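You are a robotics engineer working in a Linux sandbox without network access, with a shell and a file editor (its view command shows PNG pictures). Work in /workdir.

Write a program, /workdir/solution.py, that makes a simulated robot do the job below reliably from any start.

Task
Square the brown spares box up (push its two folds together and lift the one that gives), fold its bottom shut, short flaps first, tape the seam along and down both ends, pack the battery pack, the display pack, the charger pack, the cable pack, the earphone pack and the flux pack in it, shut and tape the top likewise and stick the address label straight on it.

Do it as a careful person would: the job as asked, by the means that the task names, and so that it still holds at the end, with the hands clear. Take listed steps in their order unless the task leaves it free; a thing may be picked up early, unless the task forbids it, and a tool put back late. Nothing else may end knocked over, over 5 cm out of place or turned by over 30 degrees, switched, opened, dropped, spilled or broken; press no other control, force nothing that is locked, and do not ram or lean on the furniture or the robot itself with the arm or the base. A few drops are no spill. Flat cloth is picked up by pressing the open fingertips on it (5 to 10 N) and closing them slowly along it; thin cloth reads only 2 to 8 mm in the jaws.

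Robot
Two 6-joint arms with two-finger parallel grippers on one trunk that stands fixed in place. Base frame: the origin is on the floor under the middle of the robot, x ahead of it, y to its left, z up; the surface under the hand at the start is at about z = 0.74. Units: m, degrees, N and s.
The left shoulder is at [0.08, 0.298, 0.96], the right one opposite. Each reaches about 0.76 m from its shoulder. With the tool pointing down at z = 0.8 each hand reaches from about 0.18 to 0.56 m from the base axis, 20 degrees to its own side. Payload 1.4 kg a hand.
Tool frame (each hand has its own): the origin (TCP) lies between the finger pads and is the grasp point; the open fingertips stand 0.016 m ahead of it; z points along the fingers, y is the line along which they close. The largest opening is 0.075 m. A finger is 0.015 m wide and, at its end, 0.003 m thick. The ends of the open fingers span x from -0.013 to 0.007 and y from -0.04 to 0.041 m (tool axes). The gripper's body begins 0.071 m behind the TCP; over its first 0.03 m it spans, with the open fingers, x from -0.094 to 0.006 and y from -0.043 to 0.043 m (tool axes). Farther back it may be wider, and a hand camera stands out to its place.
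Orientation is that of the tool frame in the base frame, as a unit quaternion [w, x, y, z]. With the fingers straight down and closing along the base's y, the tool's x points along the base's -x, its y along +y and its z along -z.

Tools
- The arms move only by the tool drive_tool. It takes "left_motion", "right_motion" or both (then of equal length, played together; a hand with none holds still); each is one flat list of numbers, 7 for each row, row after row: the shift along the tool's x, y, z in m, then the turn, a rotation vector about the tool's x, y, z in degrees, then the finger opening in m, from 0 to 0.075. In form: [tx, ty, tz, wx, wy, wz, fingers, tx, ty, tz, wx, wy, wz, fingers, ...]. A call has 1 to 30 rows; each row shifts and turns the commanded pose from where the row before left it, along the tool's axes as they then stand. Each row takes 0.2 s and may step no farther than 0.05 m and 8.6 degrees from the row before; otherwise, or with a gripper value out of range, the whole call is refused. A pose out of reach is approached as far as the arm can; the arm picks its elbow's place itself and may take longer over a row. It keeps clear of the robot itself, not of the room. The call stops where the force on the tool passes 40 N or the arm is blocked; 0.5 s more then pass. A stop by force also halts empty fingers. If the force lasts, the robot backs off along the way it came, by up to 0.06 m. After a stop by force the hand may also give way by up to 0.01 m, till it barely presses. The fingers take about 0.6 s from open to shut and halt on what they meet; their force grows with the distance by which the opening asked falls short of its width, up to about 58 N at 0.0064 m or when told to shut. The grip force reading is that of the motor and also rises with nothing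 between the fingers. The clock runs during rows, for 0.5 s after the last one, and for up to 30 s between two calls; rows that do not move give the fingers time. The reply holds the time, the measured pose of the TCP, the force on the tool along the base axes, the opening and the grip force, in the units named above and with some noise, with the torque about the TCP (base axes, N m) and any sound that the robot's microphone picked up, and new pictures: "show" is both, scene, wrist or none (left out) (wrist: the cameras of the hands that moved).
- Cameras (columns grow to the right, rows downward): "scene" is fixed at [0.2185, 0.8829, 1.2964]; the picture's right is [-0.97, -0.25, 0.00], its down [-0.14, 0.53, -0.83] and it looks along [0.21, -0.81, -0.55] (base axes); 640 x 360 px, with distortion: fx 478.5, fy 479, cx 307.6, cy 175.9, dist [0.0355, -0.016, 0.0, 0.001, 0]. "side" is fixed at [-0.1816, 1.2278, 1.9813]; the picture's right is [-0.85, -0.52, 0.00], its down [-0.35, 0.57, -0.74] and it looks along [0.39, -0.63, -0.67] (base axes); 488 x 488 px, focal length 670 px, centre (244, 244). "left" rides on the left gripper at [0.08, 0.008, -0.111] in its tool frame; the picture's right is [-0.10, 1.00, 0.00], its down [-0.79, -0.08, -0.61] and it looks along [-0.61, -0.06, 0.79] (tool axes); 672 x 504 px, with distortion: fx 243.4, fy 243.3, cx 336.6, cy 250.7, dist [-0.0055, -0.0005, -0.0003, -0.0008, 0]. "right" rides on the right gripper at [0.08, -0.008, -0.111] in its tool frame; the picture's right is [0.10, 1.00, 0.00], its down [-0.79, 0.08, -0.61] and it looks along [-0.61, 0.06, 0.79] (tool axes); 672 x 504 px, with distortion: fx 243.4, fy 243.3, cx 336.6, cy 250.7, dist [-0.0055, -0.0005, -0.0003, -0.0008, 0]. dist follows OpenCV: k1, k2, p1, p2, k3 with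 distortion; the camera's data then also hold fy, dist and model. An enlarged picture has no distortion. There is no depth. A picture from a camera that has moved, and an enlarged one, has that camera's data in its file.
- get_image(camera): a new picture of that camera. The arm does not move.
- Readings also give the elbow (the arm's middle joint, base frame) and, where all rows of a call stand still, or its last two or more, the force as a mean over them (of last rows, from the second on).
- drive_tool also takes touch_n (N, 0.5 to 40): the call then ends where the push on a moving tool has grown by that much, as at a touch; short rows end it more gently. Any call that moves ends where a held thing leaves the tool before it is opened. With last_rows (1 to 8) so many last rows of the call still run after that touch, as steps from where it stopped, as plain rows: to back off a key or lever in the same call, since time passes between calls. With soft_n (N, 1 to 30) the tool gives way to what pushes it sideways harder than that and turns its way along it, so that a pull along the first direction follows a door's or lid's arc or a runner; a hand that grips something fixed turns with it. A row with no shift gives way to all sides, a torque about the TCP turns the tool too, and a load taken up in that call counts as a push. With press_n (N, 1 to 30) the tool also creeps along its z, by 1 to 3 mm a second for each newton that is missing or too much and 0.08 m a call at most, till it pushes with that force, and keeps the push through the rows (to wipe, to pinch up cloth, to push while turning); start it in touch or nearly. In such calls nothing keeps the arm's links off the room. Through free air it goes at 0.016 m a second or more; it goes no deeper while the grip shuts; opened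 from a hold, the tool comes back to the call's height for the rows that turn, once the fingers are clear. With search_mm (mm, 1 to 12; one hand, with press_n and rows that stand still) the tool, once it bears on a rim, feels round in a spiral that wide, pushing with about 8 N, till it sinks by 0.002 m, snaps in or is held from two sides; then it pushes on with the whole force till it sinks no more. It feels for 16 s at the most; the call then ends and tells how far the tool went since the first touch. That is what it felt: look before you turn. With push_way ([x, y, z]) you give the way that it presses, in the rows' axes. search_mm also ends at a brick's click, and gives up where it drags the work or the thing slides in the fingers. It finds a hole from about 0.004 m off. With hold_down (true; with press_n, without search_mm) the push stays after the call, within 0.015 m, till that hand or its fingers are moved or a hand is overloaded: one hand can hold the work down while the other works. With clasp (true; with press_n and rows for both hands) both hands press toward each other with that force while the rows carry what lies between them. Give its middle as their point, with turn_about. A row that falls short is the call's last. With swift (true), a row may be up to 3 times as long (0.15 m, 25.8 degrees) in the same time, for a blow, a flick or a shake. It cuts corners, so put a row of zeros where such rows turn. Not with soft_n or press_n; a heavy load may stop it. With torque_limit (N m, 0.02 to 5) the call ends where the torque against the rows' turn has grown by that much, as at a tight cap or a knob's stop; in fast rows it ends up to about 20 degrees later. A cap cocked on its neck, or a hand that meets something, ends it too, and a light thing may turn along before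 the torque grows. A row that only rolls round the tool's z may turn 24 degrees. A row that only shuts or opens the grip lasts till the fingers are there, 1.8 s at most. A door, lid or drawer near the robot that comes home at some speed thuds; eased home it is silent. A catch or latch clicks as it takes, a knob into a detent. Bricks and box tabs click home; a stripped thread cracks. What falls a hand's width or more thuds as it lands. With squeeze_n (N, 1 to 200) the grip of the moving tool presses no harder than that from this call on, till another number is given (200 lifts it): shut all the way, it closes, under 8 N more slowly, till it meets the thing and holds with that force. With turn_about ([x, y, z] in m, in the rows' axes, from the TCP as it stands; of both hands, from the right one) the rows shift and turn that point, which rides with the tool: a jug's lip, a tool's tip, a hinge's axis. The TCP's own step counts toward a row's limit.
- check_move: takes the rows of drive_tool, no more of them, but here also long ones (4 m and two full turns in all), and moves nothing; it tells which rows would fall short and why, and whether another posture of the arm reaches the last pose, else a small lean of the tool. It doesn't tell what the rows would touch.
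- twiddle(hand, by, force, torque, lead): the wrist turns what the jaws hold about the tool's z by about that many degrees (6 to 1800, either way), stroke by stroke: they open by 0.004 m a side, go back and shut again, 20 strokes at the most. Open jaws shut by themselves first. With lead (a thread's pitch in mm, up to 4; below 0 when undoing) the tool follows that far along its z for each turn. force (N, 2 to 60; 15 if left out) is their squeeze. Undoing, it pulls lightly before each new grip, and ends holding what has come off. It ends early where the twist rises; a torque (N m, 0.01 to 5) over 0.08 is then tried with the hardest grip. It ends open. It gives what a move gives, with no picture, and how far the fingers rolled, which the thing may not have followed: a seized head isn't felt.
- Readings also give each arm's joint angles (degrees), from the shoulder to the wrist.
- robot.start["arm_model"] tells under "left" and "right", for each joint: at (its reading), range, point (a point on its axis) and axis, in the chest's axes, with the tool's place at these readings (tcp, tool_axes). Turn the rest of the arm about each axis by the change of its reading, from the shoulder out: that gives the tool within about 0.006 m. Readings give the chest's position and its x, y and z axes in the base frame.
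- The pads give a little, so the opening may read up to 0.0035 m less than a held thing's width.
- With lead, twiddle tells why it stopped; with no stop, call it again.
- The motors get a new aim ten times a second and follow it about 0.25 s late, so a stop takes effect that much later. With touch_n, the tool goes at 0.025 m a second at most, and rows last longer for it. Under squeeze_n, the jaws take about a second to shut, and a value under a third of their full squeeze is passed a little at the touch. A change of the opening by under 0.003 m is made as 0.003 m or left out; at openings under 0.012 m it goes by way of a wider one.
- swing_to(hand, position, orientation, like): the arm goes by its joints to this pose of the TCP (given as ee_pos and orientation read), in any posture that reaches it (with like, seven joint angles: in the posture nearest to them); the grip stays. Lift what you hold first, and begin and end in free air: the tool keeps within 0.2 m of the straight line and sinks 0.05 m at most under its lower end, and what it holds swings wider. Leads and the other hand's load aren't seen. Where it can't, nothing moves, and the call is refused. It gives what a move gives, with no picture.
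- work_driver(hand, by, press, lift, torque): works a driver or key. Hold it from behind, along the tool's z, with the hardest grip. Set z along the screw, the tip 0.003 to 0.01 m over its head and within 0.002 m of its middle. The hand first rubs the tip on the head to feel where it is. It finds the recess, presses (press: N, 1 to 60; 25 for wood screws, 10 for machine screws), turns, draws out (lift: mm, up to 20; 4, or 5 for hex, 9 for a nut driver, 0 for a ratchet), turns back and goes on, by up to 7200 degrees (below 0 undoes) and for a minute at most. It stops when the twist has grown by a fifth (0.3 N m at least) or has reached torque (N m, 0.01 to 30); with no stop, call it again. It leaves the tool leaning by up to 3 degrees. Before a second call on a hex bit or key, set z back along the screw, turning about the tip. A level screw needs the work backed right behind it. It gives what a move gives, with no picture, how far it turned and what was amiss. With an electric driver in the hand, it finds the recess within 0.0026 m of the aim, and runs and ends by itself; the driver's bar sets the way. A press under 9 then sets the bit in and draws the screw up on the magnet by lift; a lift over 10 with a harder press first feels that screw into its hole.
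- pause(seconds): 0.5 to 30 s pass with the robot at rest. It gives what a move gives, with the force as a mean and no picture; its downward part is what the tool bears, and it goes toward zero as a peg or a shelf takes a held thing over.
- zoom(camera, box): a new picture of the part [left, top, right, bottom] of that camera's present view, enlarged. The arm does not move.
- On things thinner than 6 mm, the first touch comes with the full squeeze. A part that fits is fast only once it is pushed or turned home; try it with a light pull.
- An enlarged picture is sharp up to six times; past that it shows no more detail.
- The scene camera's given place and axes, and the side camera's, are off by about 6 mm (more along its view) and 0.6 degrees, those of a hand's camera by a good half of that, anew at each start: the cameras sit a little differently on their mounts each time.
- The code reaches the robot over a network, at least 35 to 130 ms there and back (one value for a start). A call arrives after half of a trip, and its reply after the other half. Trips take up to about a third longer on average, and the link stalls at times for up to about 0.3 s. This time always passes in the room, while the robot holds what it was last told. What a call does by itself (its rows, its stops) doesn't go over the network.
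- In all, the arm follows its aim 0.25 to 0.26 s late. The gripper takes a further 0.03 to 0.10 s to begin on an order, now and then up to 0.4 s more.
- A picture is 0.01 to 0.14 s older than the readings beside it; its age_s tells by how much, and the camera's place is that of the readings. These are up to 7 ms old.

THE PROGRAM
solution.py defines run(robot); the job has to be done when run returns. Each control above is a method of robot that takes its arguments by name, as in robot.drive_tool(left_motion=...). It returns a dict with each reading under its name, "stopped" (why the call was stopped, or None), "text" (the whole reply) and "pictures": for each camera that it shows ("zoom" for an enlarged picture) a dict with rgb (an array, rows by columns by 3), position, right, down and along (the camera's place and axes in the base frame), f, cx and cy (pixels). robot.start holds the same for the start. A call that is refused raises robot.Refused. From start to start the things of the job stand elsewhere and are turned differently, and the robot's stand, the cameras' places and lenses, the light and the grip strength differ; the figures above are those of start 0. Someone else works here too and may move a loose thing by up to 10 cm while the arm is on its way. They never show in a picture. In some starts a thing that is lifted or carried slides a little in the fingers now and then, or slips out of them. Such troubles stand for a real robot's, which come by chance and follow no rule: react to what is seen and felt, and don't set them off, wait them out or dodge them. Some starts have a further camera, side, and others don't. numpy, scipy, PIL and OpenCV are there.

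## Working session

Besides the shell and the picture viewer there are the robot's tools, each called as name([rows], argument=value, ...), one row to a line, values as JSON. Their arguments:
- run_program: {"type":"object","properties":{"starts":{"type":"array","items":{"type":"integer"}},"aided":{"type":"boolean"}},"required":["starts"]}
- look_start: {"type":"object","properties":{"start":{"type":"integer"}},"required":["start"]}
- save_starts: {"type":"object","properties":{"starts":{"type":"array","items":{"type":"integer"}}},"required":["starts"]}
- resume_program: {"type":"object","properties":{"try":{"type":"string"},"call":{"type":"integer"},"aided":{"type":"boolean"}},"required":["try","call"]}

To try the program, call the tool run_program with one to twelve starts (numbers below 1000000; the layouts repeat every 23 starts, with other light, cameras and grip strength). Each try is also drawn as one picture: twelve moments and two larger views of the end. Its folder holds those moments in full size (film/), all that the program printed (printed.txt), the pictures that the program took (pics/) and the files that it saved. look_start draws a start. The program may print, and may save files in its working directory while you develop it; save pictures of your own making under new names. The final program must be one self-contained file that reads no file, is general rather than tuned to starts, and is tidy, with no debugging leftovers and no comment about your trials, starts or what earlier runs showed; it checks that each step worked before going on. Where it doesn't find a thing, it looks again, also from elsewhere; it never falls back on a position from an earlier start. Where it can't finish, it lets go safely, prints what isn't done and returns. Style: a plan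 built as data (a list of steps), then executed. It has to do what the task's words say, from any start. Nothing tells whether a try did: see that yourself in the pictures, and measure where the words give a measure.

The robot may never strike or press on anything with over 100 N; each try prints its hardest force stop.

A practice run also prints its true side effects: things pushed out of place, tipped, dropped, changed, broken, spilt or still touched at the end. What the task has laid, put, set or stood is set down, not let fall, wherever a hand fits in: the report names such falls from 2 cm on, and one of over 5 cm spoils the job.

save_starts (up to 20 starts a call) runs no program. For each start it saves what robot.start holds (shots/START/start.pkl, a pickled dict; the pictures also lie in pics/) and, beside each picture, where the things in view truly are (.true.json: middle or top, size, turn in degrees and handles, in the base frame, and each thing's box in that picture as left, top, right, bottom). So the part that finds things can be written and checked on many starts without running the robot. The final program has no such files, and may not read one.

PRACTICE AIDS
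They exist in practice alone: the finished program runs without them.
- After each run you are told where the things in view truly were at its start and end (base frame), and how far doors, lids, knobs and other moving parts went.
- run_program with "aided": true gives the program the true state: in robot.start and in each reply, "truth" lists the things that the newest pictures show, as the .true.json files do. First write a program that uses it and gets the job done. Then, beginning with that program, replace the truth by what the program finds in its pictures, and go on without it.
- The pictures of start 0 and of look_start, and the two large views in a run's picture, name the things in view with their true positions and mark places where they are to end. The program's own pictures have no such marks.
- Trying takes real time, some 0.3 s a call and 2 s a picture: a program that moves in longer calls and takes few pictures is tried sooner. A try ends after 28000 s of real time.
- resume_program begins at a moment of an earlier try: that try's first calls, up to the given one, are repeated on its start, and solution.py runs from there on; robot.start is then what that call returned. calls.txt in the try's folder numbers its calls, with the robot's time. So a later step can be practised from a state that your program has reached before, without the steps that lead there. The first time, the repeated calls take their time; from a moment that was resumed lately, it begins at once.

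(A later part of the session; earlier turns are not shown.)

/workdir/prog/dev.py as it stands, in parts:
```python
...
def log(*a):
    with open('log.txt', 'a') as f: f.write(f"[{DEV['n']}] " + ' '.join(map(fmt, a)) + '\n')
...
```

```bash
cd /workdir && cat prog/g_gun.py prog/h_tape.py
```

```text
# ---------------------------------------------------------------- handling the tape gun

HANDLE, ROLLER, GUN_WEIGHT = vec(-0.05, -0.019, 0.02), vec(0.1415, -0.0505, 0.029), 4.2
Grip = namedtuple('Grip', 'way tilt slide depth', defaults=(0, 0, 0))
Grip.__doc__ = 'How the handle lies in the hand; way is 1 with the camera over the roll, -1 with it over the butt.'
TURNING, TAPING = Grip(-1, 0, -0.01, 0.005), Grip(1, 8)


def in_hand(grip):
    """The gun's axes and origin in the tool's frame."""
    axes = frame(sin(grip.tilt) * X - cos(grip.tilt) * Z, grip.way * X).T
    return axes, -axes @ (HANDLE + vec(grip.slide, 0, grip.depth))


def gun_goal(grip, place, axes, point):
    """The goal that brings a point of the gun to a place, with the gun turned to these axes."""
    own, origin = in_hand(grip)
    return Goal(place, axes @ own.T, None, None, origin + own @ point)


def gun_lying(grip, pose):
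    axes = rotation(pose[2] * Z)
    return gun_goal(grip, level(pose, TABLE) + axes @ HANDLE, axes, HANDLE)


def holds_gun(job):
    return 0.016 < job.right.width < 0.028


def bear(job, grip):
    """Allows for the gun's weight and size in the right hand, or for none."""
    job.grip, job.right.load, job.right.bulk = grip, None, HULL
    if grip:
        axes, origin = in_hand(grip)
        job.right.load, job.right.bulk = (GUN_WEIGHT, origin + axes @ vec(0.035, 0, 0.029)), np.vstack([HULL, origin + np.concatenate(GUN_OUTLINE) @ axes.T])


def check_grip(job):
    """Measures from the hub of the roll how the gun lies in the hand now. False if it has slid too far for taping."""
    view, (place, axes) = job.picture(job.right), job.right.chain(job.right.angles)[2:]

    def hub(tilt, slide, depth, aside):
        own, origin = in_hand(Grip(1, tilt, slide, depth))
        return [place + (origin + (GUN_SHAPE[1] + aside * Y) @ own.T) @ axes.T]

    for slip in (0, 1, 2, -1):
        guess = vec(*job.grip[1:], 0) + slip * vec(13, 0, 0.007, 0)
        fit = align([view], hub, guess, (10, 0.01, 0.002, 0.002), scarlet, (60, 40, 22, 14, 8, 5, 3, 3))
        log('grip', fit.values, fit.share, fit.count, job.right.width)
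        if holds_gun(job) and fit.share > 0.5:
            bear(job, Grip(1, *fit.values[:3]))
            return abs(job.grip.tilt - TAPING.tilt) < 9 and abs(job.grip.slide) < 0.012
    return False


def locate_gun(job):
    job.gun = job.sight(job.right, GUN_SHAPE, scarlet, job.gun, range(-180, 180, 8), GRID[..., 0] > 0)
    log('gun', job.gun, DEV['T'] and (DEV['T']['red tape gun']['centre'], DEV['T']['red tape gun']['yaw'], DEV['T']['red tape gun']['tilt']))
    return job.gun


def take_gun(job, grip):
    body, arm = job.body, job.right
    for _ in range(4):
        goal = gun_lying(grip, locate_gun(job))._replace(opening=0.05)
        if job.hover({arm: goal}) and body.move({arm: raised(goal, 0.07)}):
            fit = align([job.picture(arm)], lambda *pose: placed(GUN_SHAPE, *pose), job.gun, (0.01, 0.01, 2), scarlet)
            log('close', fit[:4])
            if fit.share > 0.45 and norm((fit.values - job.gun)[:2]) < 0.012:
                goal = gun_lying(grip, fit.values)._replace(opening=0.05)
                if body.move({arm: raised(goal, 0.035)}) and body.move({arm: goal}, 0.01) and body.grip(arm, 0, squeeze_n=200) and holds_gun(job):
                    rep('grip', arm)
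                    bear(job, grip)
                    body.move({arm: raised(goal, 0.11)._replace(opening=0)}, 0.02)
                    rep('lifted', arm)
                    if holds_gun(job):
                        return
        bear(job, None)
        body.grip(arm, 0.05)
        job.rise(arm)
    raise Trouble('the tape gun does not stay in the hand')


def lay_gun(job, pose):
    body, arm, goal = job.body, job.right, gun_lying(TAPING if job.grip.way > 0 else TURNING, pose)
    job.hover({arm: goal})
    body.move({arm: raised(goal, 0.1)})
    body.move({arm: raised(goal, 0.035)}, 0.02)
    body.move({arm: raised(goal, 0.002)}, 0.008)
    bear(job, None)
    body.move({arm: raised(goal, -0.001)}, rows=3)
    rep('down', arm)
    body.grip(arm, 0.05)
    body.move({arm: raised(goal, 0.08)}, 0.02)
    job.gun = pose
    job.rise(arm)


def gun_berth(job):
    """A pose for the gun, clear of the box's places, in which the hand can take it either way round."""
    boxes = [solid for pose in (CROSSWISE, FOR_TAPE, for_packing(job)) for solid in placed(tube(90, [0] * 8), *site(job, *pose))]
    room = distance_to(footprint(boxes, 0.012) | (job.fixed & (job.depth > 0)))
    outline = np.concatenate([patch(-0.15, -0.04, -0.048, 0.012), patch(0, 0.148, -0.055, -0.015), disc(0.039, 0.0075, 0.048, 0, 0)[:24]])
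    places, choices = GRID[25:130:2, 35:160:2].reshape(-1, 3), []
    for yaw in [*range(-130, -25, 10), *range(40, 135, 10)]:
        gap = sample(room, cells(places[:, None] + outline @ rotation(-yaw * Z))).min(1)
        support = sample(job.depth.astype(np.float32), cells(places[:, None] + 0.03 * heading(yaw)))[:, 0]
        cost = np.linalg.norm(places - level(job.gun, 0), axis=1) + abs(yaw) / 1000 - 20 * np.minimum(gap, 0.035) - 20 * np.minimum(support, 0.07)
        choices += [(cost[k], *places[k, :2], yaw) for k in np.flatnonzero((gap > 0.008) & (support > 0.045))]
    for _, *pose in sorted(choices):
        goals = [raised(gun_lying(grip, vec(*pose)), height) for grip in (TAPING, TURNING) for height in (0, 0.11)]
        if all(reachable(job.right, goal, 7) and job.right.hull(job.right.solve(goal))[:, 1].min() > job.wall + 0.035 for goal in goals):
            return vec(*pose)
    raise Trouble('there is no room to turn the tape gun')


def turn_gun(job):
    """Lays the gun so that the hand can take it the way round that taping needs."""
    job.home, job.berth = locate_gun(job), gun_berth(job)
    log('berth', job.berth)
    take_gun(job, TURNING)
    lay_gun(job, job.berth)


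def return_gun(job):
    for _ in range(3):
        take_gun(job, TURNING)
        lay_gun(job, job.home)
        miss = locate_gun(job) - job.home
        if norm(miss[:2]) < 0.025 and abs(wrap(miss[2])) < 15:
            return
    raise Trouble('the tape gun is not back in its place')


# ---------------------------------------------------------------- taping

END, ROLLER_RADIUS, LEG = LENGTH / 2 + CARD, 0.012, 0.062


def press_down(job, goal, stages):
    """Presses the left hand on the box by stages of (height, force, opening), without letting it wander."""
    trim = np.zeros(3)
    for height, force, opening in stages:
        pressing = raised(goal, height)._replace(opening=opening, force=trim - force * Z)
        job.body.play({job.left: [pressing] * 2})
        trim = trim + 0.6 * job.left.force_for((goal.place - job.left.at()) * FLAT)
        rep('press', job.left)
    return pressing


def hold_seam(job):
    """Shuts both long flaps with the left hand's two fingers."""
    middle, u, _ = rim(job, 0.003)
    goal = Goal(middle - 0.02 * u, frame(u - Z, -u), 0.07)
    job.hover({job.left: goal})
    job.body.move({job.left: raised(goal, 0.04)}, 0.012)
    peek('low')
    return press_down(job, goal, [(0.03, 2, 0.07), (0.02, 7, 0.06), (0.01, 12, 0.05), (0, 16, 0.044), (0, 22, 0.044)])


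def hold_beside(job):
    """Moves the left hand off the seam and holds the box down beside it."""
    (middle, u, v), body, left = rim(job, 0.003), job.body, job.left
    goal, here = Goal(middle - 0.01 * u + 0.058 * v, frame(0.45 * u - Z - 0.55 * v, -u), 0), left.goal()
    body.move({left: here}, rows=2)
    body.move({left: raised(here, 0.015)})
    body.move({left: raised(goal, 0.015)})
    body.move({left: raised(goal, 0.002)}, rows=2)
    return press_down(job, goal, [(0, force, 0) for force in (3, 9, 18)])


class Roller:
    """Leads the gun's roller round the box, with a set force against it and learnt forces along and across the seam.

    A place is (along, up) from the middle of the seam. The side is 0 on the first end wall, 90 on top, 180 on the last.
    """

    def __init__(self, job):
        self.job, self.hold = job, None
        self.middle, self.u, self.v = rim(job, 0.003)
        self.effort, self.bias, self.ripped = np.zeros(2), np.zeros(3), False

    def goal(self, along, up, lean):
        x, y = sin(lean) * self.u - cos(lean) * Z, sin(lean) * Z + cos(lean) * self.u
        return gun_goal(self.job.grip, self.middle + along * self.u + up * Z, np.column_stack([x, y, cross(x, y)]), ROLLER)

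    def at(self):
        return (self.job.right.at(self.goal(0, 0, 0).point) - self.middle) @ np.column_stack([self.u, Z])

    def glide(self, path, lean, pull):
        """Takes the roller round an edge without touching it, against the pull of the tape alone."""
        force = pull @ np.array([self.u, Z]) + self.bias
        self.job.body.play({self.job.right: [self.goal(*place, lean)._replace(force=force) for place in path]})
        log('glide', (self.at() * 1000).round(), (np.array(path[-1]) * 1000).round(), 'rip' * self.job.body.heard('rip'))

    def land(self, along, up, side, lean):
        """Presses the tape on at one place."""
        for force in (2, 4, 6):
            self.step(along, up, side, lean, force, gain=0.3)

    def step(self, along, up, side, lean, force, free=False, gain=0.6):
        job, goal = self.job, self.goal(along, up, lean)
        normal, ways = cos(side) * self.u + sin(side) * Z, np.array([cos(side) * Z - sin(side) * self.u, self.v])
        if not free:
            goal = shifted(goal, normal * np.clip((job.right.at(goal.point) - goal.place) @ normal, -0.012, 0.012))
        job.body.play({job.right: [goal._replace(force=self.effort @ ways - force * normal)], job.left: [self.hold]})
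        miss = ways @ (goal.place - job.right.at(goal.point))
        log(f'side {side} lean {lean:.0f} at', (self.at() * 1000).round(), 'miss', (miss * 1000).round(), 'N', force, self.effort.round(1), 'rip' * job.body.heard('rip'))
        self.effort = np.clip(self.effort + gain * ways @ job.right.force_for(miss @ ways, goal.point), -5, 5)
        self.ripped |= job.body.heard('rip')
        if not holds_gun(job):
            raise Trouble('the tape gun has slipped')


def lay_first_leg(job, roller):
    """Sticks the tape's end on the first end wall and rolls up it. Tells where the roller runs on that wall."""
    wall = END + ROLLER_RADIUS
    job.body.move({job.right: roller.goal(wall + 0.02, -LEG, 0)}, 0.015)
    check_grip(job); gunrep(roller)
    for gap in (0.016, 0.012, 0.008, 0.004):
        roller.step(wall + gap, -LEG, 0, 0, 0, free=True)
    roller.bias = roller.effort[0] * Z + roller.effort[1] * roller.v
    roller.land(wall - 0.006, -LEG, 0, 0)
    for up in np.arange(0.005 - LEG, -0.009, 0.005):
        roller.step(wall, up, 0, 0, 5.5)
    check_grip(job); gunrep(roller)
    if not roller.ripped:
        raise Trouble('the tape does not stick')
    return roller.at()[0]


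def lay_seam(job, roller, wall):
    """Rolls round the first edge and along the seam. Tells how high the roller runs at its end."""
    roller.glide([(wall, -0.01), (wall, -0.002), (wall, 0.006), (wall, 0.014), (wall - 0.002, 0.02)], 0, vec(0, 0.4))
    roller.glide([(wall - 0.008, 0.022), (wall - 0.015, 0.021), (wall - 0.021, 0.019), (wall - 0.024, 0.016)], 0, vec(-0.4, 0))
    roller.effort[0] = 0.4
    roller.land(wall - 0.026, ROLLER_RADIUS, 90, 0)
    for k, along in enumerate(np.arange(wall - 0.034, 0.035, -0.008)):
        roller.step(along, ROLLER_RADIUS, 90, k / 2, 5.5)
    gunrep(roller)
    roller.hold = hold_beside(job)
    for k, along in enumerate(np.arange(0.028, -0.1, -0.01)):
        if k % 6 == 0:
            check_grip(job); gunrep(roller)
        roller.step(along, ROLLER_RADIUS, 90, np.interp(along, (-0.092, 0.03), (61, 5)), 5.5)
    return roller.at()[1]


def lay_last_leg(job, roller, wall, top):
    """Goes round the last edge and down the wall, and tips the blade into the tape.

    The tape is pressed on high up, before the blade passes the edge, since loose tape would be cut there.
    """
    roller.step(wall + 0.028, top, 90, 61, 5)
    roller.bias = roller.effort[1] * roller.v
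    roller.glide([(wall + inset, top + 0.002) for inset in (0.022, 0.014, 0.006, -0.002, -0.006)], 61, vec(-0.6, 0))
    roller.glide([(wall - gap, top - drop) for gap, drop in ((0.007, 0.005), (0.007, 0.012), (0.005, 0.018), (0.002, 0.023))], 61, vec(0, -0.4))
    roller.effort[0] = 0.4
    roller.land(wall, top - 0.026, 180, 61)
    gunrep(roller); zoom(roller.middle - 0.1 * roller.u, 0.1)
    for k, drop in enumerate(np.linspace(0.032, LEG + ROLLER_RADIUS, 8)):
        roller.step(wall, top - drop, 180, np.interp(k, (3, 7), (61, 55)), 5)
    check_grip(job); gunrep(roller)
    for lean in np.arange(50, 24, -4):
        roller.step(wall, top - LEG - ROLLER_RADIUS, 180, lean, 5)
        if job.body.heard('snap'):
            return lean
    raise Trouble('the tape is not cut')


def ready_gun(job, roller):
    """Brings the gun before the first end wall. If it slides in the fingers on the way, it is taken anew."""
    body, right = job.body, job.right
    for _ in range(4):
        take_gun(job, TAPING)
        if (check_grip(job) and job.rise(right) and holds_gun(job)
                and body.swing({right: right.solve(roller.goal(0.18, 0.06, 0))}, job.floor - 0.01)
                and body.move({right: roller.goal(0.18, 0, 0)}) and check_grip(job)):
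            return
        lay_gun(job, job.berth)
    raise Trouble('the tape gun does not stay firm in the hand')


def tape(job):
    body, left, right, roller = job.body, job.left, job.right, Roller(job)
    job.park(left)
    ready_gun(job, roller)
    roller.hold = hold_seam(job)
    wall = lay_first_leg(job, roller)
    top = lay_seam(job, roller, wall)
    lean = lay_last_leg(job, roller, wall - 2 * (END + ROLLER_RADIUS), top)
    along, up = roller.at()
    body.move({right: roller.goal(along - 0.022, up, lean)}, rows=3)
    body.move({right: roller.goal(along - 0.022, 0.04, lean)})
    gunrep(roller); zoom(roller.middle - 0.1 * roller.u, 0.1)
    body.move({left: left.goal()}, rows=2)
    body.move({left: raised(left.goal(), 0.04)})
    job.park(left)
    job.flaps[:4], job.floor = 90, job.middle + HALF + 0.025
    lay_gun(job, job.berth)
    locate_box(job)
```

```bash
cd /workdir && sed -n '427,440p' runs/081_start0/calls.txt | cut -c1-160; grep -A12 "^\[41[0-2]\]" runs/081_start1/log.txt | cut -c1-200 | head -30; grep -h -B3 -A3 "left the tool" runs/081_start[01]/log.txt | cut -c1-220
```

```text
427 596.4 s drive_tool
428 597.5 s drive_tool
429 597.6 s get_image
430 597.8 s zoom
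431 599.1 s drive_tool
432 600.1 s drive_tool
433 602.2 s drive_tool
434 605.7 s drive_tool
435 610.5 s drive_tool
436 612.1 s drive_tool
437 613.6 s drive_tool
438 614.4 s drive_tool
439 615.7 s drive_tool
440 616.9 s drive_tool
[226] gun [0.4595 -0.2386 -0.258] ((0.468 -0.233 0.769) 1 0)
[229] close ([0.4581 -0.2396 -0.05905] [0.001692 0.001762 0.3941] 0.9136 74)
[232] grip r tip [0.397 -0.259 0.748] e [-1 -1 -1] F (-1.6 -0.3 4.7) g 0.0218
[233] TEXT (stopped in row 7 (right hand): the held thing left the tool; the commanded pose is now the measured one)
[233] lifted r tip [0.405 -0.256 0.852] e [0 0 0] F (0.2 0.2 -1) g 0
[240] find scarlet [0.456 -0.24 -4] 0.7693 [0.4582 -0.2436 -3.234] 0.9707 199
[240] gun [0.4582 -0.2436 -3.234] ((0.466 -0.239 0.769) -2 0)
--
[614] find white [0.236 0.432 15] 0.7668 [0.235 0.4329 9.877] 1 110
[614] fetch charger [0.235 0.4329 9.877] (-90 9)
[622] pick l tip [0.238 0.415 0.767] e [-2 -2 -1] F (0.6 2.1 -1.8) g 0.0676
[625] TEXT (stopped in row 2 (left hand): the held thing left the tool; the commanded pose is now the measured one)
[632] find white [0.24 0.428 0] 0.7749 [0.2411 0.4322 3.05] 1 116
[632] fetch charger [0.2411 0.4322 3.05] (-90 9)
[639] pick l tip [0.242 0.414 0.766] e [-1 -1 -1] F (1.3 2.6 -1.6) g 0.0676
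--
[1051] close ([0.4273 -0.2992 49.61] [0.001928 0.001703 0.424] 0.8312 64)
[1054] grip r tip [0.401 -0.357 0.748] e [-2 0 -1] F (-0.7 -1.1 4.6) g 0.0218
[1055] lifted r tip [0.403 -0.357 0.856] e [-0 0 -3] F (0.6 -0.2 -6.2) g 0.0218
[1059] TEXT (stopped in row 4 (right hand): the held thing left the tool; the commanded pose is now the measured one)
[1061] down r tip [0.394 -0.292 0.748] e [1 -0 -0] F (0.6 0 1.5) g 0
[1069] find scarlet [0.46 -0.32 -4] 0.7292 [0.462 -0.3195 -3.046] 0.9152 259
[1069] gun [0.462 -0.3195 -3.046] ((0.46 -0.327 0.769) -4 0)
```

View /workdir/runs/081_start0/film.png

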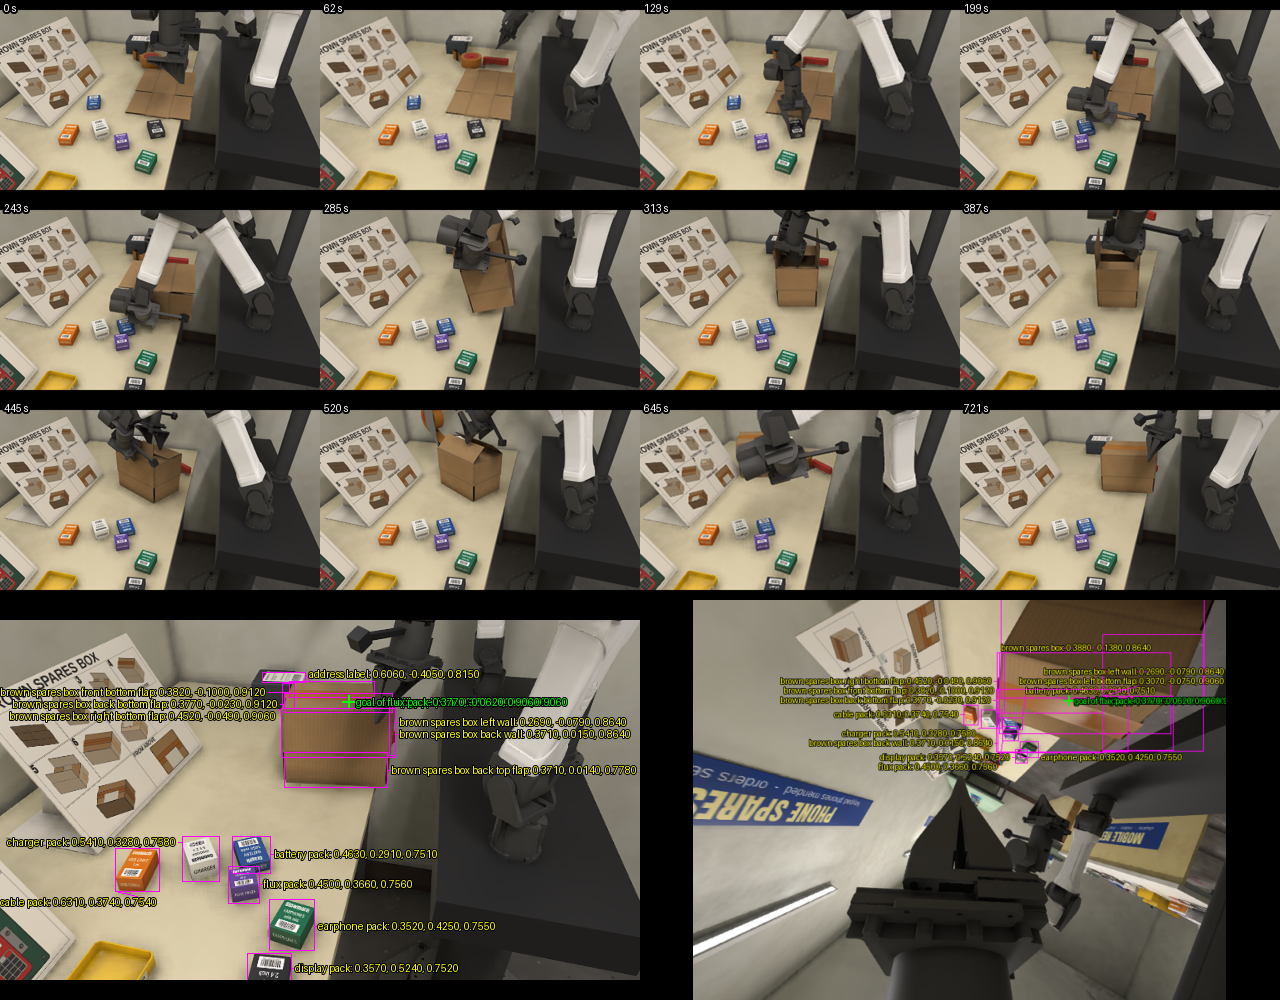

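```bash
cd /workdir && grep -B7 -A6 "passed its limit" runs/081_start1/log.txt | cut -c1-200; grep -B6 -A4 "blocked" runs/081_start17/log.txt | cut -c1-200; sed -n '/==== 12/,$p' runs/081_start17/log.txt | grep -v "\] find" | cut -c1-200 | head -12; grep "survey" runs/081_start17/log.txt | cut -c1-600
```

```text
[399] side 180 lean 50 at [-123 -63] miss [2 -0] N 5 [-0.1 -0.9] 
[400] side 180 lean 46 at [-122 -66] miss [-2 1] N 5 [0.1 -0.7] 
[401] side 180 lean 42 at [-120 -66] miss [-1 2] N 5 [-0 -0.7] 
[402] TEXT (heard: snap)
[402] side 180 lean 38 at [-121 -59] miss [6 -3] N 5 [0.2 -0.3] 
[405] GUN centre [-1 5 -8] handle [-2 8 -9] roller~ [0 0 -6] box shift [3 -7] -29 90 0
[416] down r tip [0.42 -0.337 0.741] e [13 8 -2] F (-7.1 -0.5 20.6) g 0.0218
[417] TEXT (stopped in row 1 (right hand): the force on the tool passed its limit at 50 N (the readings are from after the stop); the commanded pose is now the measured one)
[428] standing [0.4608 -0.02498 -28.27 87.12] (0.8648) 403 T: c=[0.458 -0.03055 0.864] front=[0.419, -0.097, 0.864] yaw=-28.0 tilt=90 th=[87.5] FB=90 KB=90 LB=94 RB=93
[428] done T: c=[0.458 -0.03055 0.864] front=[0.419, -0.097, 0.864] yaw=-28.0 tilt=90 th=[87.5] FB=90 KB=90 LB=94 RB=93 cpu 2.156
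[428] ==== 10 turn the box over  clock 567.8
[433] shoved l tip [0.389 0.132 0.871] e [-1 -0 -1] F (-4.6 3.2 -0.9) g 0
[433] shoved r tip [0.428 -0.091 0.868] e [-2 1 -4] F (6.3 -4.2 -1.6) g 0
[435]  T: c=[0.4082 0.01648 0.865] front=[0.332, 0.005, 0.865] yaw=-79.0 tilt=90 th=[87.5] FB=90 LB=94 RB=93
[144] F22 12.5 r tip [0.364 -0.07 0.794] e [-2 12 -3] F (-2.2 -20.3 1.8) g 0
[146]  T: c= front=[0.37, 0.171, 0.742] yaw=-93.0 tilt=0 th=[21.1] 
[147] F25 14.0 r tip [0.365 -0.069 0.797] e [-1 14 -1] F (-2.8 -21.3 2.7) g 0
[149]  T: c= front=[0.37, 0.171, 0.742] yaw=-92.0 tilt=0 th=[21.8] 
[150] F28 16.8 r tip [0.365 -0.068 0.797] e [-1 15 -0] F (-1.4 -23.2 3.9) g 0
[152]  T: c= front=[0.37, 0.171, 0.742] yaw=-92.0 tilt=0 th=[22.0] 
[153] TEXT (stopped in row 3 (right hand): the arm was blocked; the commanded pose is now the measured one)
[153] F31 5.3 r tip [0.364 -0.074 0.799] e [0 0 0] F (1.5 -0.6 -0.6) g 0
[155]  T: c= front=[0.369, 0.172, 0.745] yaw=-93.0 tilt=2 th=[18.4] 
[156] F31 19.1 r tip [0.363 -0.065 0.8] e [-3 17 2] F (-3 -28.8 8.7) g 0
[158]  T: c= front=[0.369, 0.172, 0.742] yaw=-93.0 tilt=0 th=[23.2] 
[587] ==== 12 pack the battery pack  clock 771.4
[591] fetch battery [0.2074 0.3864 101.7] None
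[591] way [[0.208 0.388] [0.208 0.372] [0.212 0.356] [0.216 0.34] [0.22 0.324] [0.232 0.308]] [0.232 0.304 0]
[597] dragged l tip [0.204 0.388 0.808] e [0 0 0] F (0 0.1 2) g 0
[602] fetch battery [0.2054 0.3876 101.5] None
[602] way [[0.204 0.388] [0.208 0.372] [0.212 0.356] [0.216 0.34] [0.22 0.324] [0.232 0.308]] [0.232 0.304 0]
[607] dragged l tip [0.203 0.387 0.819] e [0 0 -0] F (1.2 0 2) g 0
[612] fetch battery [0.2035 0.3864 101.4] None
[612] way [[0.204 0.388] [0.208 0.372] [0.212 0.356] [0.216 0.34] [0.22 0.324] [0.232 0.308]] [0.232 0.304 0]
[617] dragged l tip [0.208 0.386 0.81] e [0 -0 -0] F (0 0.6 1.3) g 0
[622] fetch battery [0.2051 0.3867 101.3] None
[622] way [[0.204 0.388] [0.208 0.372] [0.212 0.356] [0.216 0.34] [0.22 0.324] [0.232 0.308]] [0.232 0.304 0]
[52] survey 0.146 -0.4328 [0.3709 -0.1957 2.212] [0.4785 -0.3531 -89.12] {'battery': array([  0.2067,   0.3861, 101.6745]), 'display': array([  0.5379,   0.4168, 167.9677]), 'charger': array([ 0.3322,  0.3362, 13.0991]), 'cable': array([  0.3138,   0.4905, 125.9589]), 'earphone': array([  0.5087,   0.165 , 104.2513]), 'flux': array([  0.4992,   0.2979, 119.2337])}
```

```bash
cd /workdir && grep -A22 "^\[158\]" runs/081_start17/log.txt | cut -c1-130; for d in runs/081_*; do echo $d $(grep -o "\] F[0-9]* " $d/log.txt | tr -d '] \n'); done
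```

```text
[158]  T: c= front=[0.369, 0.172, 0.742] yaw=-93.0 tilt=0 th=[23.2] 
[159] arc 27.12 0.1299 -0.7685
[160] arc 44.99 0.14 -1.948
[161] arc 65.45 0.1455 -3
[162] arc 81.54 0.1525 -3
[176] lying [0.3691 0.1142 -92.81 40.68] 0.8889 200 T: c= front=[0.368, 0.17, 0.742] yaw=-93.0 tilt=0 th=[40.2] 
[183] nest l tip [0.378 0.288 0.736] e [1 3 -1] F (2 5.1 9.3) g 0
[183] nest r tip [0.362 -0.022 0.835] e [-0 2 1] F (-2.7 -3 1.3) g 0.0302
[185]  T: c= front=[0.368, 0.176, 0.742] yaw=-93.0 tilt=0 th=[40.3] 
[186] 108 l tip [0.377 0.287 0.737] e [-0 2 -0] F (-2.2 3.8 5.7) g 0
[186] 108 r tip [0.372 0.112 0.888] e [4 8 4] F (-3.6 -4.6 2) g 0.03
[188]  T: c= front=[0.377, 0.174, 0.743] yaw=-95.0 tilt=1 th=[105.9] 
[191] free l tip [0.388 0.439 0.838] e [3 4 0] F (-3.7 -3.8 0.6) g 0
[191] free r tip [0.373 0.118 0.884] e [4 7 3] F (-2.8 -3 5.3) g 0.0304
[193]  T: c= front=[0.377, 0.173, 0.742] yaw=-95.0 tilt=0 th=[108.6] 
[194] most r tip [0.377 0.183 0.852] e [5 11 14] F (-4.7 -7.9 6.2) g 0.03
[196]  T: c= front=[0.379, 0.185, 0.742] yaw=-95.0 tilt=0 th=[135.0] 
[200]  T: c= front=[0.379, 0.185, 0.742] yaw=-95.0 tilt=0 th=[135.0] 
[205] lying [0.3702 0.1587 -94.23 92.95] 0.8538 216 T: c= front=[0.365, 0.153, 0.742] yaw=-94.0 tilt=0 th=[92.5] 
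[205] done T: c= front=[0.365, 0.153, 0.742] yaw=-94.0 tilt=0 th=[92.5]  cpu 2.536
[205] ==== 4 stand it bottom up  clock 317.4
[209] clasp l tip [0.344 0.271 0.814] e [-2 -4 1] F (2.4 7.7 0.5) g 0
[209] clasp r tip [0.328 0.05 0.827] e [-1 3 2] F (-2.5 -7.7 -1.3) g 0
runs/081_start0 FFF12FF16FF19FF22FFFFFFFFFFFFFFFFFFFFFFFFFFFFFFFFFFFFFFFFFFFF
runs/081_start1 FF12FF16FF19FF22FFFFFFFFFFFFFFFFFFFFFFFFFFFFFFFFFFFFFFFFFFFFFFFFFFFFFFFFFFFFFFFFFFFFFFFFFFFFFFFFFFFFFFFFFFFFFFFFFFFFFFFF
runs/081_start11 FFF12FF16FF19FF22FFFFFFFFFFFFFFFF
runs/081_start17 FFFF12FF16FF19FF22FF25FF28FF31FF31FFFFFFFFFFFFFFFFFFFFFFFFFFFFFFFFFFFFFFFFFFFFFFFFFFFFFFFF
runs/081_start2 FFFF
runs/081_start20 FFF12FF16FF19FF22FF25FF28FF31FF31FF12FF16FF19FF22FF25FF28FF31FF31FFFFFFFFFFFFFFFF
runs/081_start22 FFFFFF12FF16FF19FF22FFFFFFFFFFFFFFFF
runs/081_start4 FFFF12FF16FF19FF22FF25FF28FF31FF31FFFFFFFFFFFFFFFF
runs/081_start5 FFFF12FF16FF19FF22FF25FF28FF31FFFFFFFFFFFFFFFF
runs/081_start9 FF12FF16FF19FF22FF25FF28FF31FFFFFFFFFFFFFFFF
- joint dead bands deg (0.25,1,0.8,1.15,1.1,0.8); stiffness 80,80,80,10,10,10 Nm/rad; command persists between calls; unreachable commands are clipped & resynced
- flat box: u along length (yaw), front wall u -0.11..0.11 on table, left fold u=-0.11, right fold u=0.26; v=Z x u: top flaps +v. walls 0.096, flaps 0.075, W 0.15
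- gun frame (truth centre, yaw): handle x -0.1535..-0.035, y -0.018 (24 wide, 32 tall), roll (0.039,0.0075) r .055, roller (0.1415,-0.0505) r .012, blade tip (0.130,-0.025); ~0.37 kg.
  n = direction into surface in the gun frame; free range -96..39, blade touches at 50; travel dir = n-90. flipped grasp (tool x to the head; regrasp on table) gives wide reach, d az 105..150
- tape does not stick to the table (8 N tried)
--
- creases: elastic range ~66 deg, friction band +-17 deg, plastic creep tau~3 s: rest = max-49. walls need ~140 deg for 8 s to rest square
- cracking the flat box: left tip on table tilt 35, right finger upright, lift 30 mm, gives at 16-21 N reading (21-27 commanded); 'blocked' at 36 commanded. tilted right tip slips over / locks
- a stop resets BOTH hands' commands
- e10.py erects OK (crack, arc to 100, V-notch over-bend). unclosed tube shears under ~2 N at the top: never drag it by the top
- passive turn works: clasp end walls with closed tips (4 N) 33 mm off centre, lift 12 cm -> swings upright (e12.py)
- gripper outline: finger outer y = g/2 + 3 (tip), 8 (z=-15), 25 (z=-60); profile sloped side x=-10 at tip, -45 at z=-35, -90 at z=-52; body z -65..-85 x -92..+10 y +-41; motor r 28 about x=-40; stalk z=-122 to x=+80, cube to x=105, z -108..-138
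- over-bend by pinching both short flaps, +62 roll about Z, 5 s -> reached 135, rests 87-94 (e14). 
--
- long flaps: simultaneous push is unstable (series hinges, yaw). end pinch + roll infeasible (wrist pitch). -> sequential with supporter (e26)
- WORKS: h.py fold() progress-based (e26, run 44 call 153 = both long flaps at rest 52). flap force 7-8 N at r=52. limit fr<=2
- holdA (e27) works: open 70 -> 44, 12 N shuts both. tape sticks from N=4 when flaps are shut (run 45 call 195 = roller at wall top, T=1.9 S=-0.2)
- first corner works with N=1.5, free, path bulged (e29, run 48 call 214 = roller at u=0.037, T=0.6 S=-0.7). replays may differ: gun pivoted 15 deg in one replay (chance slide) -> track hub with right camera
- FULL TAPE WORKS (e27+e29+e30; run 49 call 261): holdB at u=-0.01 v=0.058 18 N; n -5 -> -57; far corner has a 4 mm step (roller caught at z=-5, then jumped); cut 'snap' at n=-37. roller reading z on top drifts 11 -> 2 with n
--
```

```bash
cd /workdir && for d in runs/081_* runs/079_start{0,9,22}; do echo -n "${d#runs/} "; python3 - $d <<'E'
import re,sys
L=open(sys.argv[1]+'/log.txt').read().split('\n'); o=[]
for i,l in enumerate(L):
    m=re.match(r'\[\d+\] F(\d+) (\S+) r tip \[\S+ \S+ (\S+)\]',l)
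    if m:
        t=re.search(r'tilt=(\d+) th=\[(\S*)\]',L[i+1]); o.append(f"{m[1]}:{float(m[2]):.0f}/{t[2][:-2] if t else '?'}")
    m=re.match(r'\[\d+\] arc (\S+) (\S+) (\S+)',l)
    if m: o.append(f"a{float(m[1]):.0f}")
print(' '.join(o))
E
done
```

```text
081_start0 12:3/2 16:6/2 19:7/2 22:15/23 a25 a38 a53 a67 a80 a91
081_start1 12:3/2 16:5/2 19:12/20 22:15/23 a25 a38 a52 a66 a80 a92
081_start11 12:4/2 16:6/2 19:8/2 22:16/22 a25 a40 a59 a72 a84
081_start17 12:3/2 16:5/2 19:10/18 22:12/21 25:14/21 28:17/22 31:5/18 31:19/23 a27 a45 a65 a82
081_start2 
081_start20 12:3/2 16:5/2 19:7/2 22:9/2 25:10/2 28:11/2 31:13/2 31:12/2 a23 a32 a38 a42 a46 a49 a50 a51 a51 a51 a51 a51 a51 a51 a51 a51 12:3/2 16:5/2 19:6/2 22:14/23 25:15/23 28:17/23 31:19/23 31:19/23 a27 a44 a61 a73 a85
081_start22 12:3/2 16:6/2 19:8/18 22:14/22 a25 a38 a52 a66 a78 a89
081_start4 12:4/2 16:6/2 19:7/2 22:13/22 25:15/23 28:16/23 31:18/23 31:18/23 a26 a41 a61 a74 a86
081_start5 12:3/2 16:5/2 19:11/19 22:14/22 25:16/24 28:17/24 31:19/24 a26 a40 a55 a69 a80 a91
081_start9 12:3/2 16:5/2 19:7/14 22:13/20 25:15/22 28:17/22 31:20/22 a28 a42 a61 a73 a84
079_start0 12:3/2 16:6/2 19:7/3 22:15/23 a24 a37 a49 a64 a78 a90
079_start9 12:4/2 16:5/2 19:9/16 22:13/20 25:16/23 a29 a45 a65 a72 a72 a80 a83 a90
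079_start22 12:3/2 16:6/2 19:11/19 22:14/22 25:15/22 28:17/22 31:19/23 31:19/23 a26 a41 a57 a70 a81 a91
```

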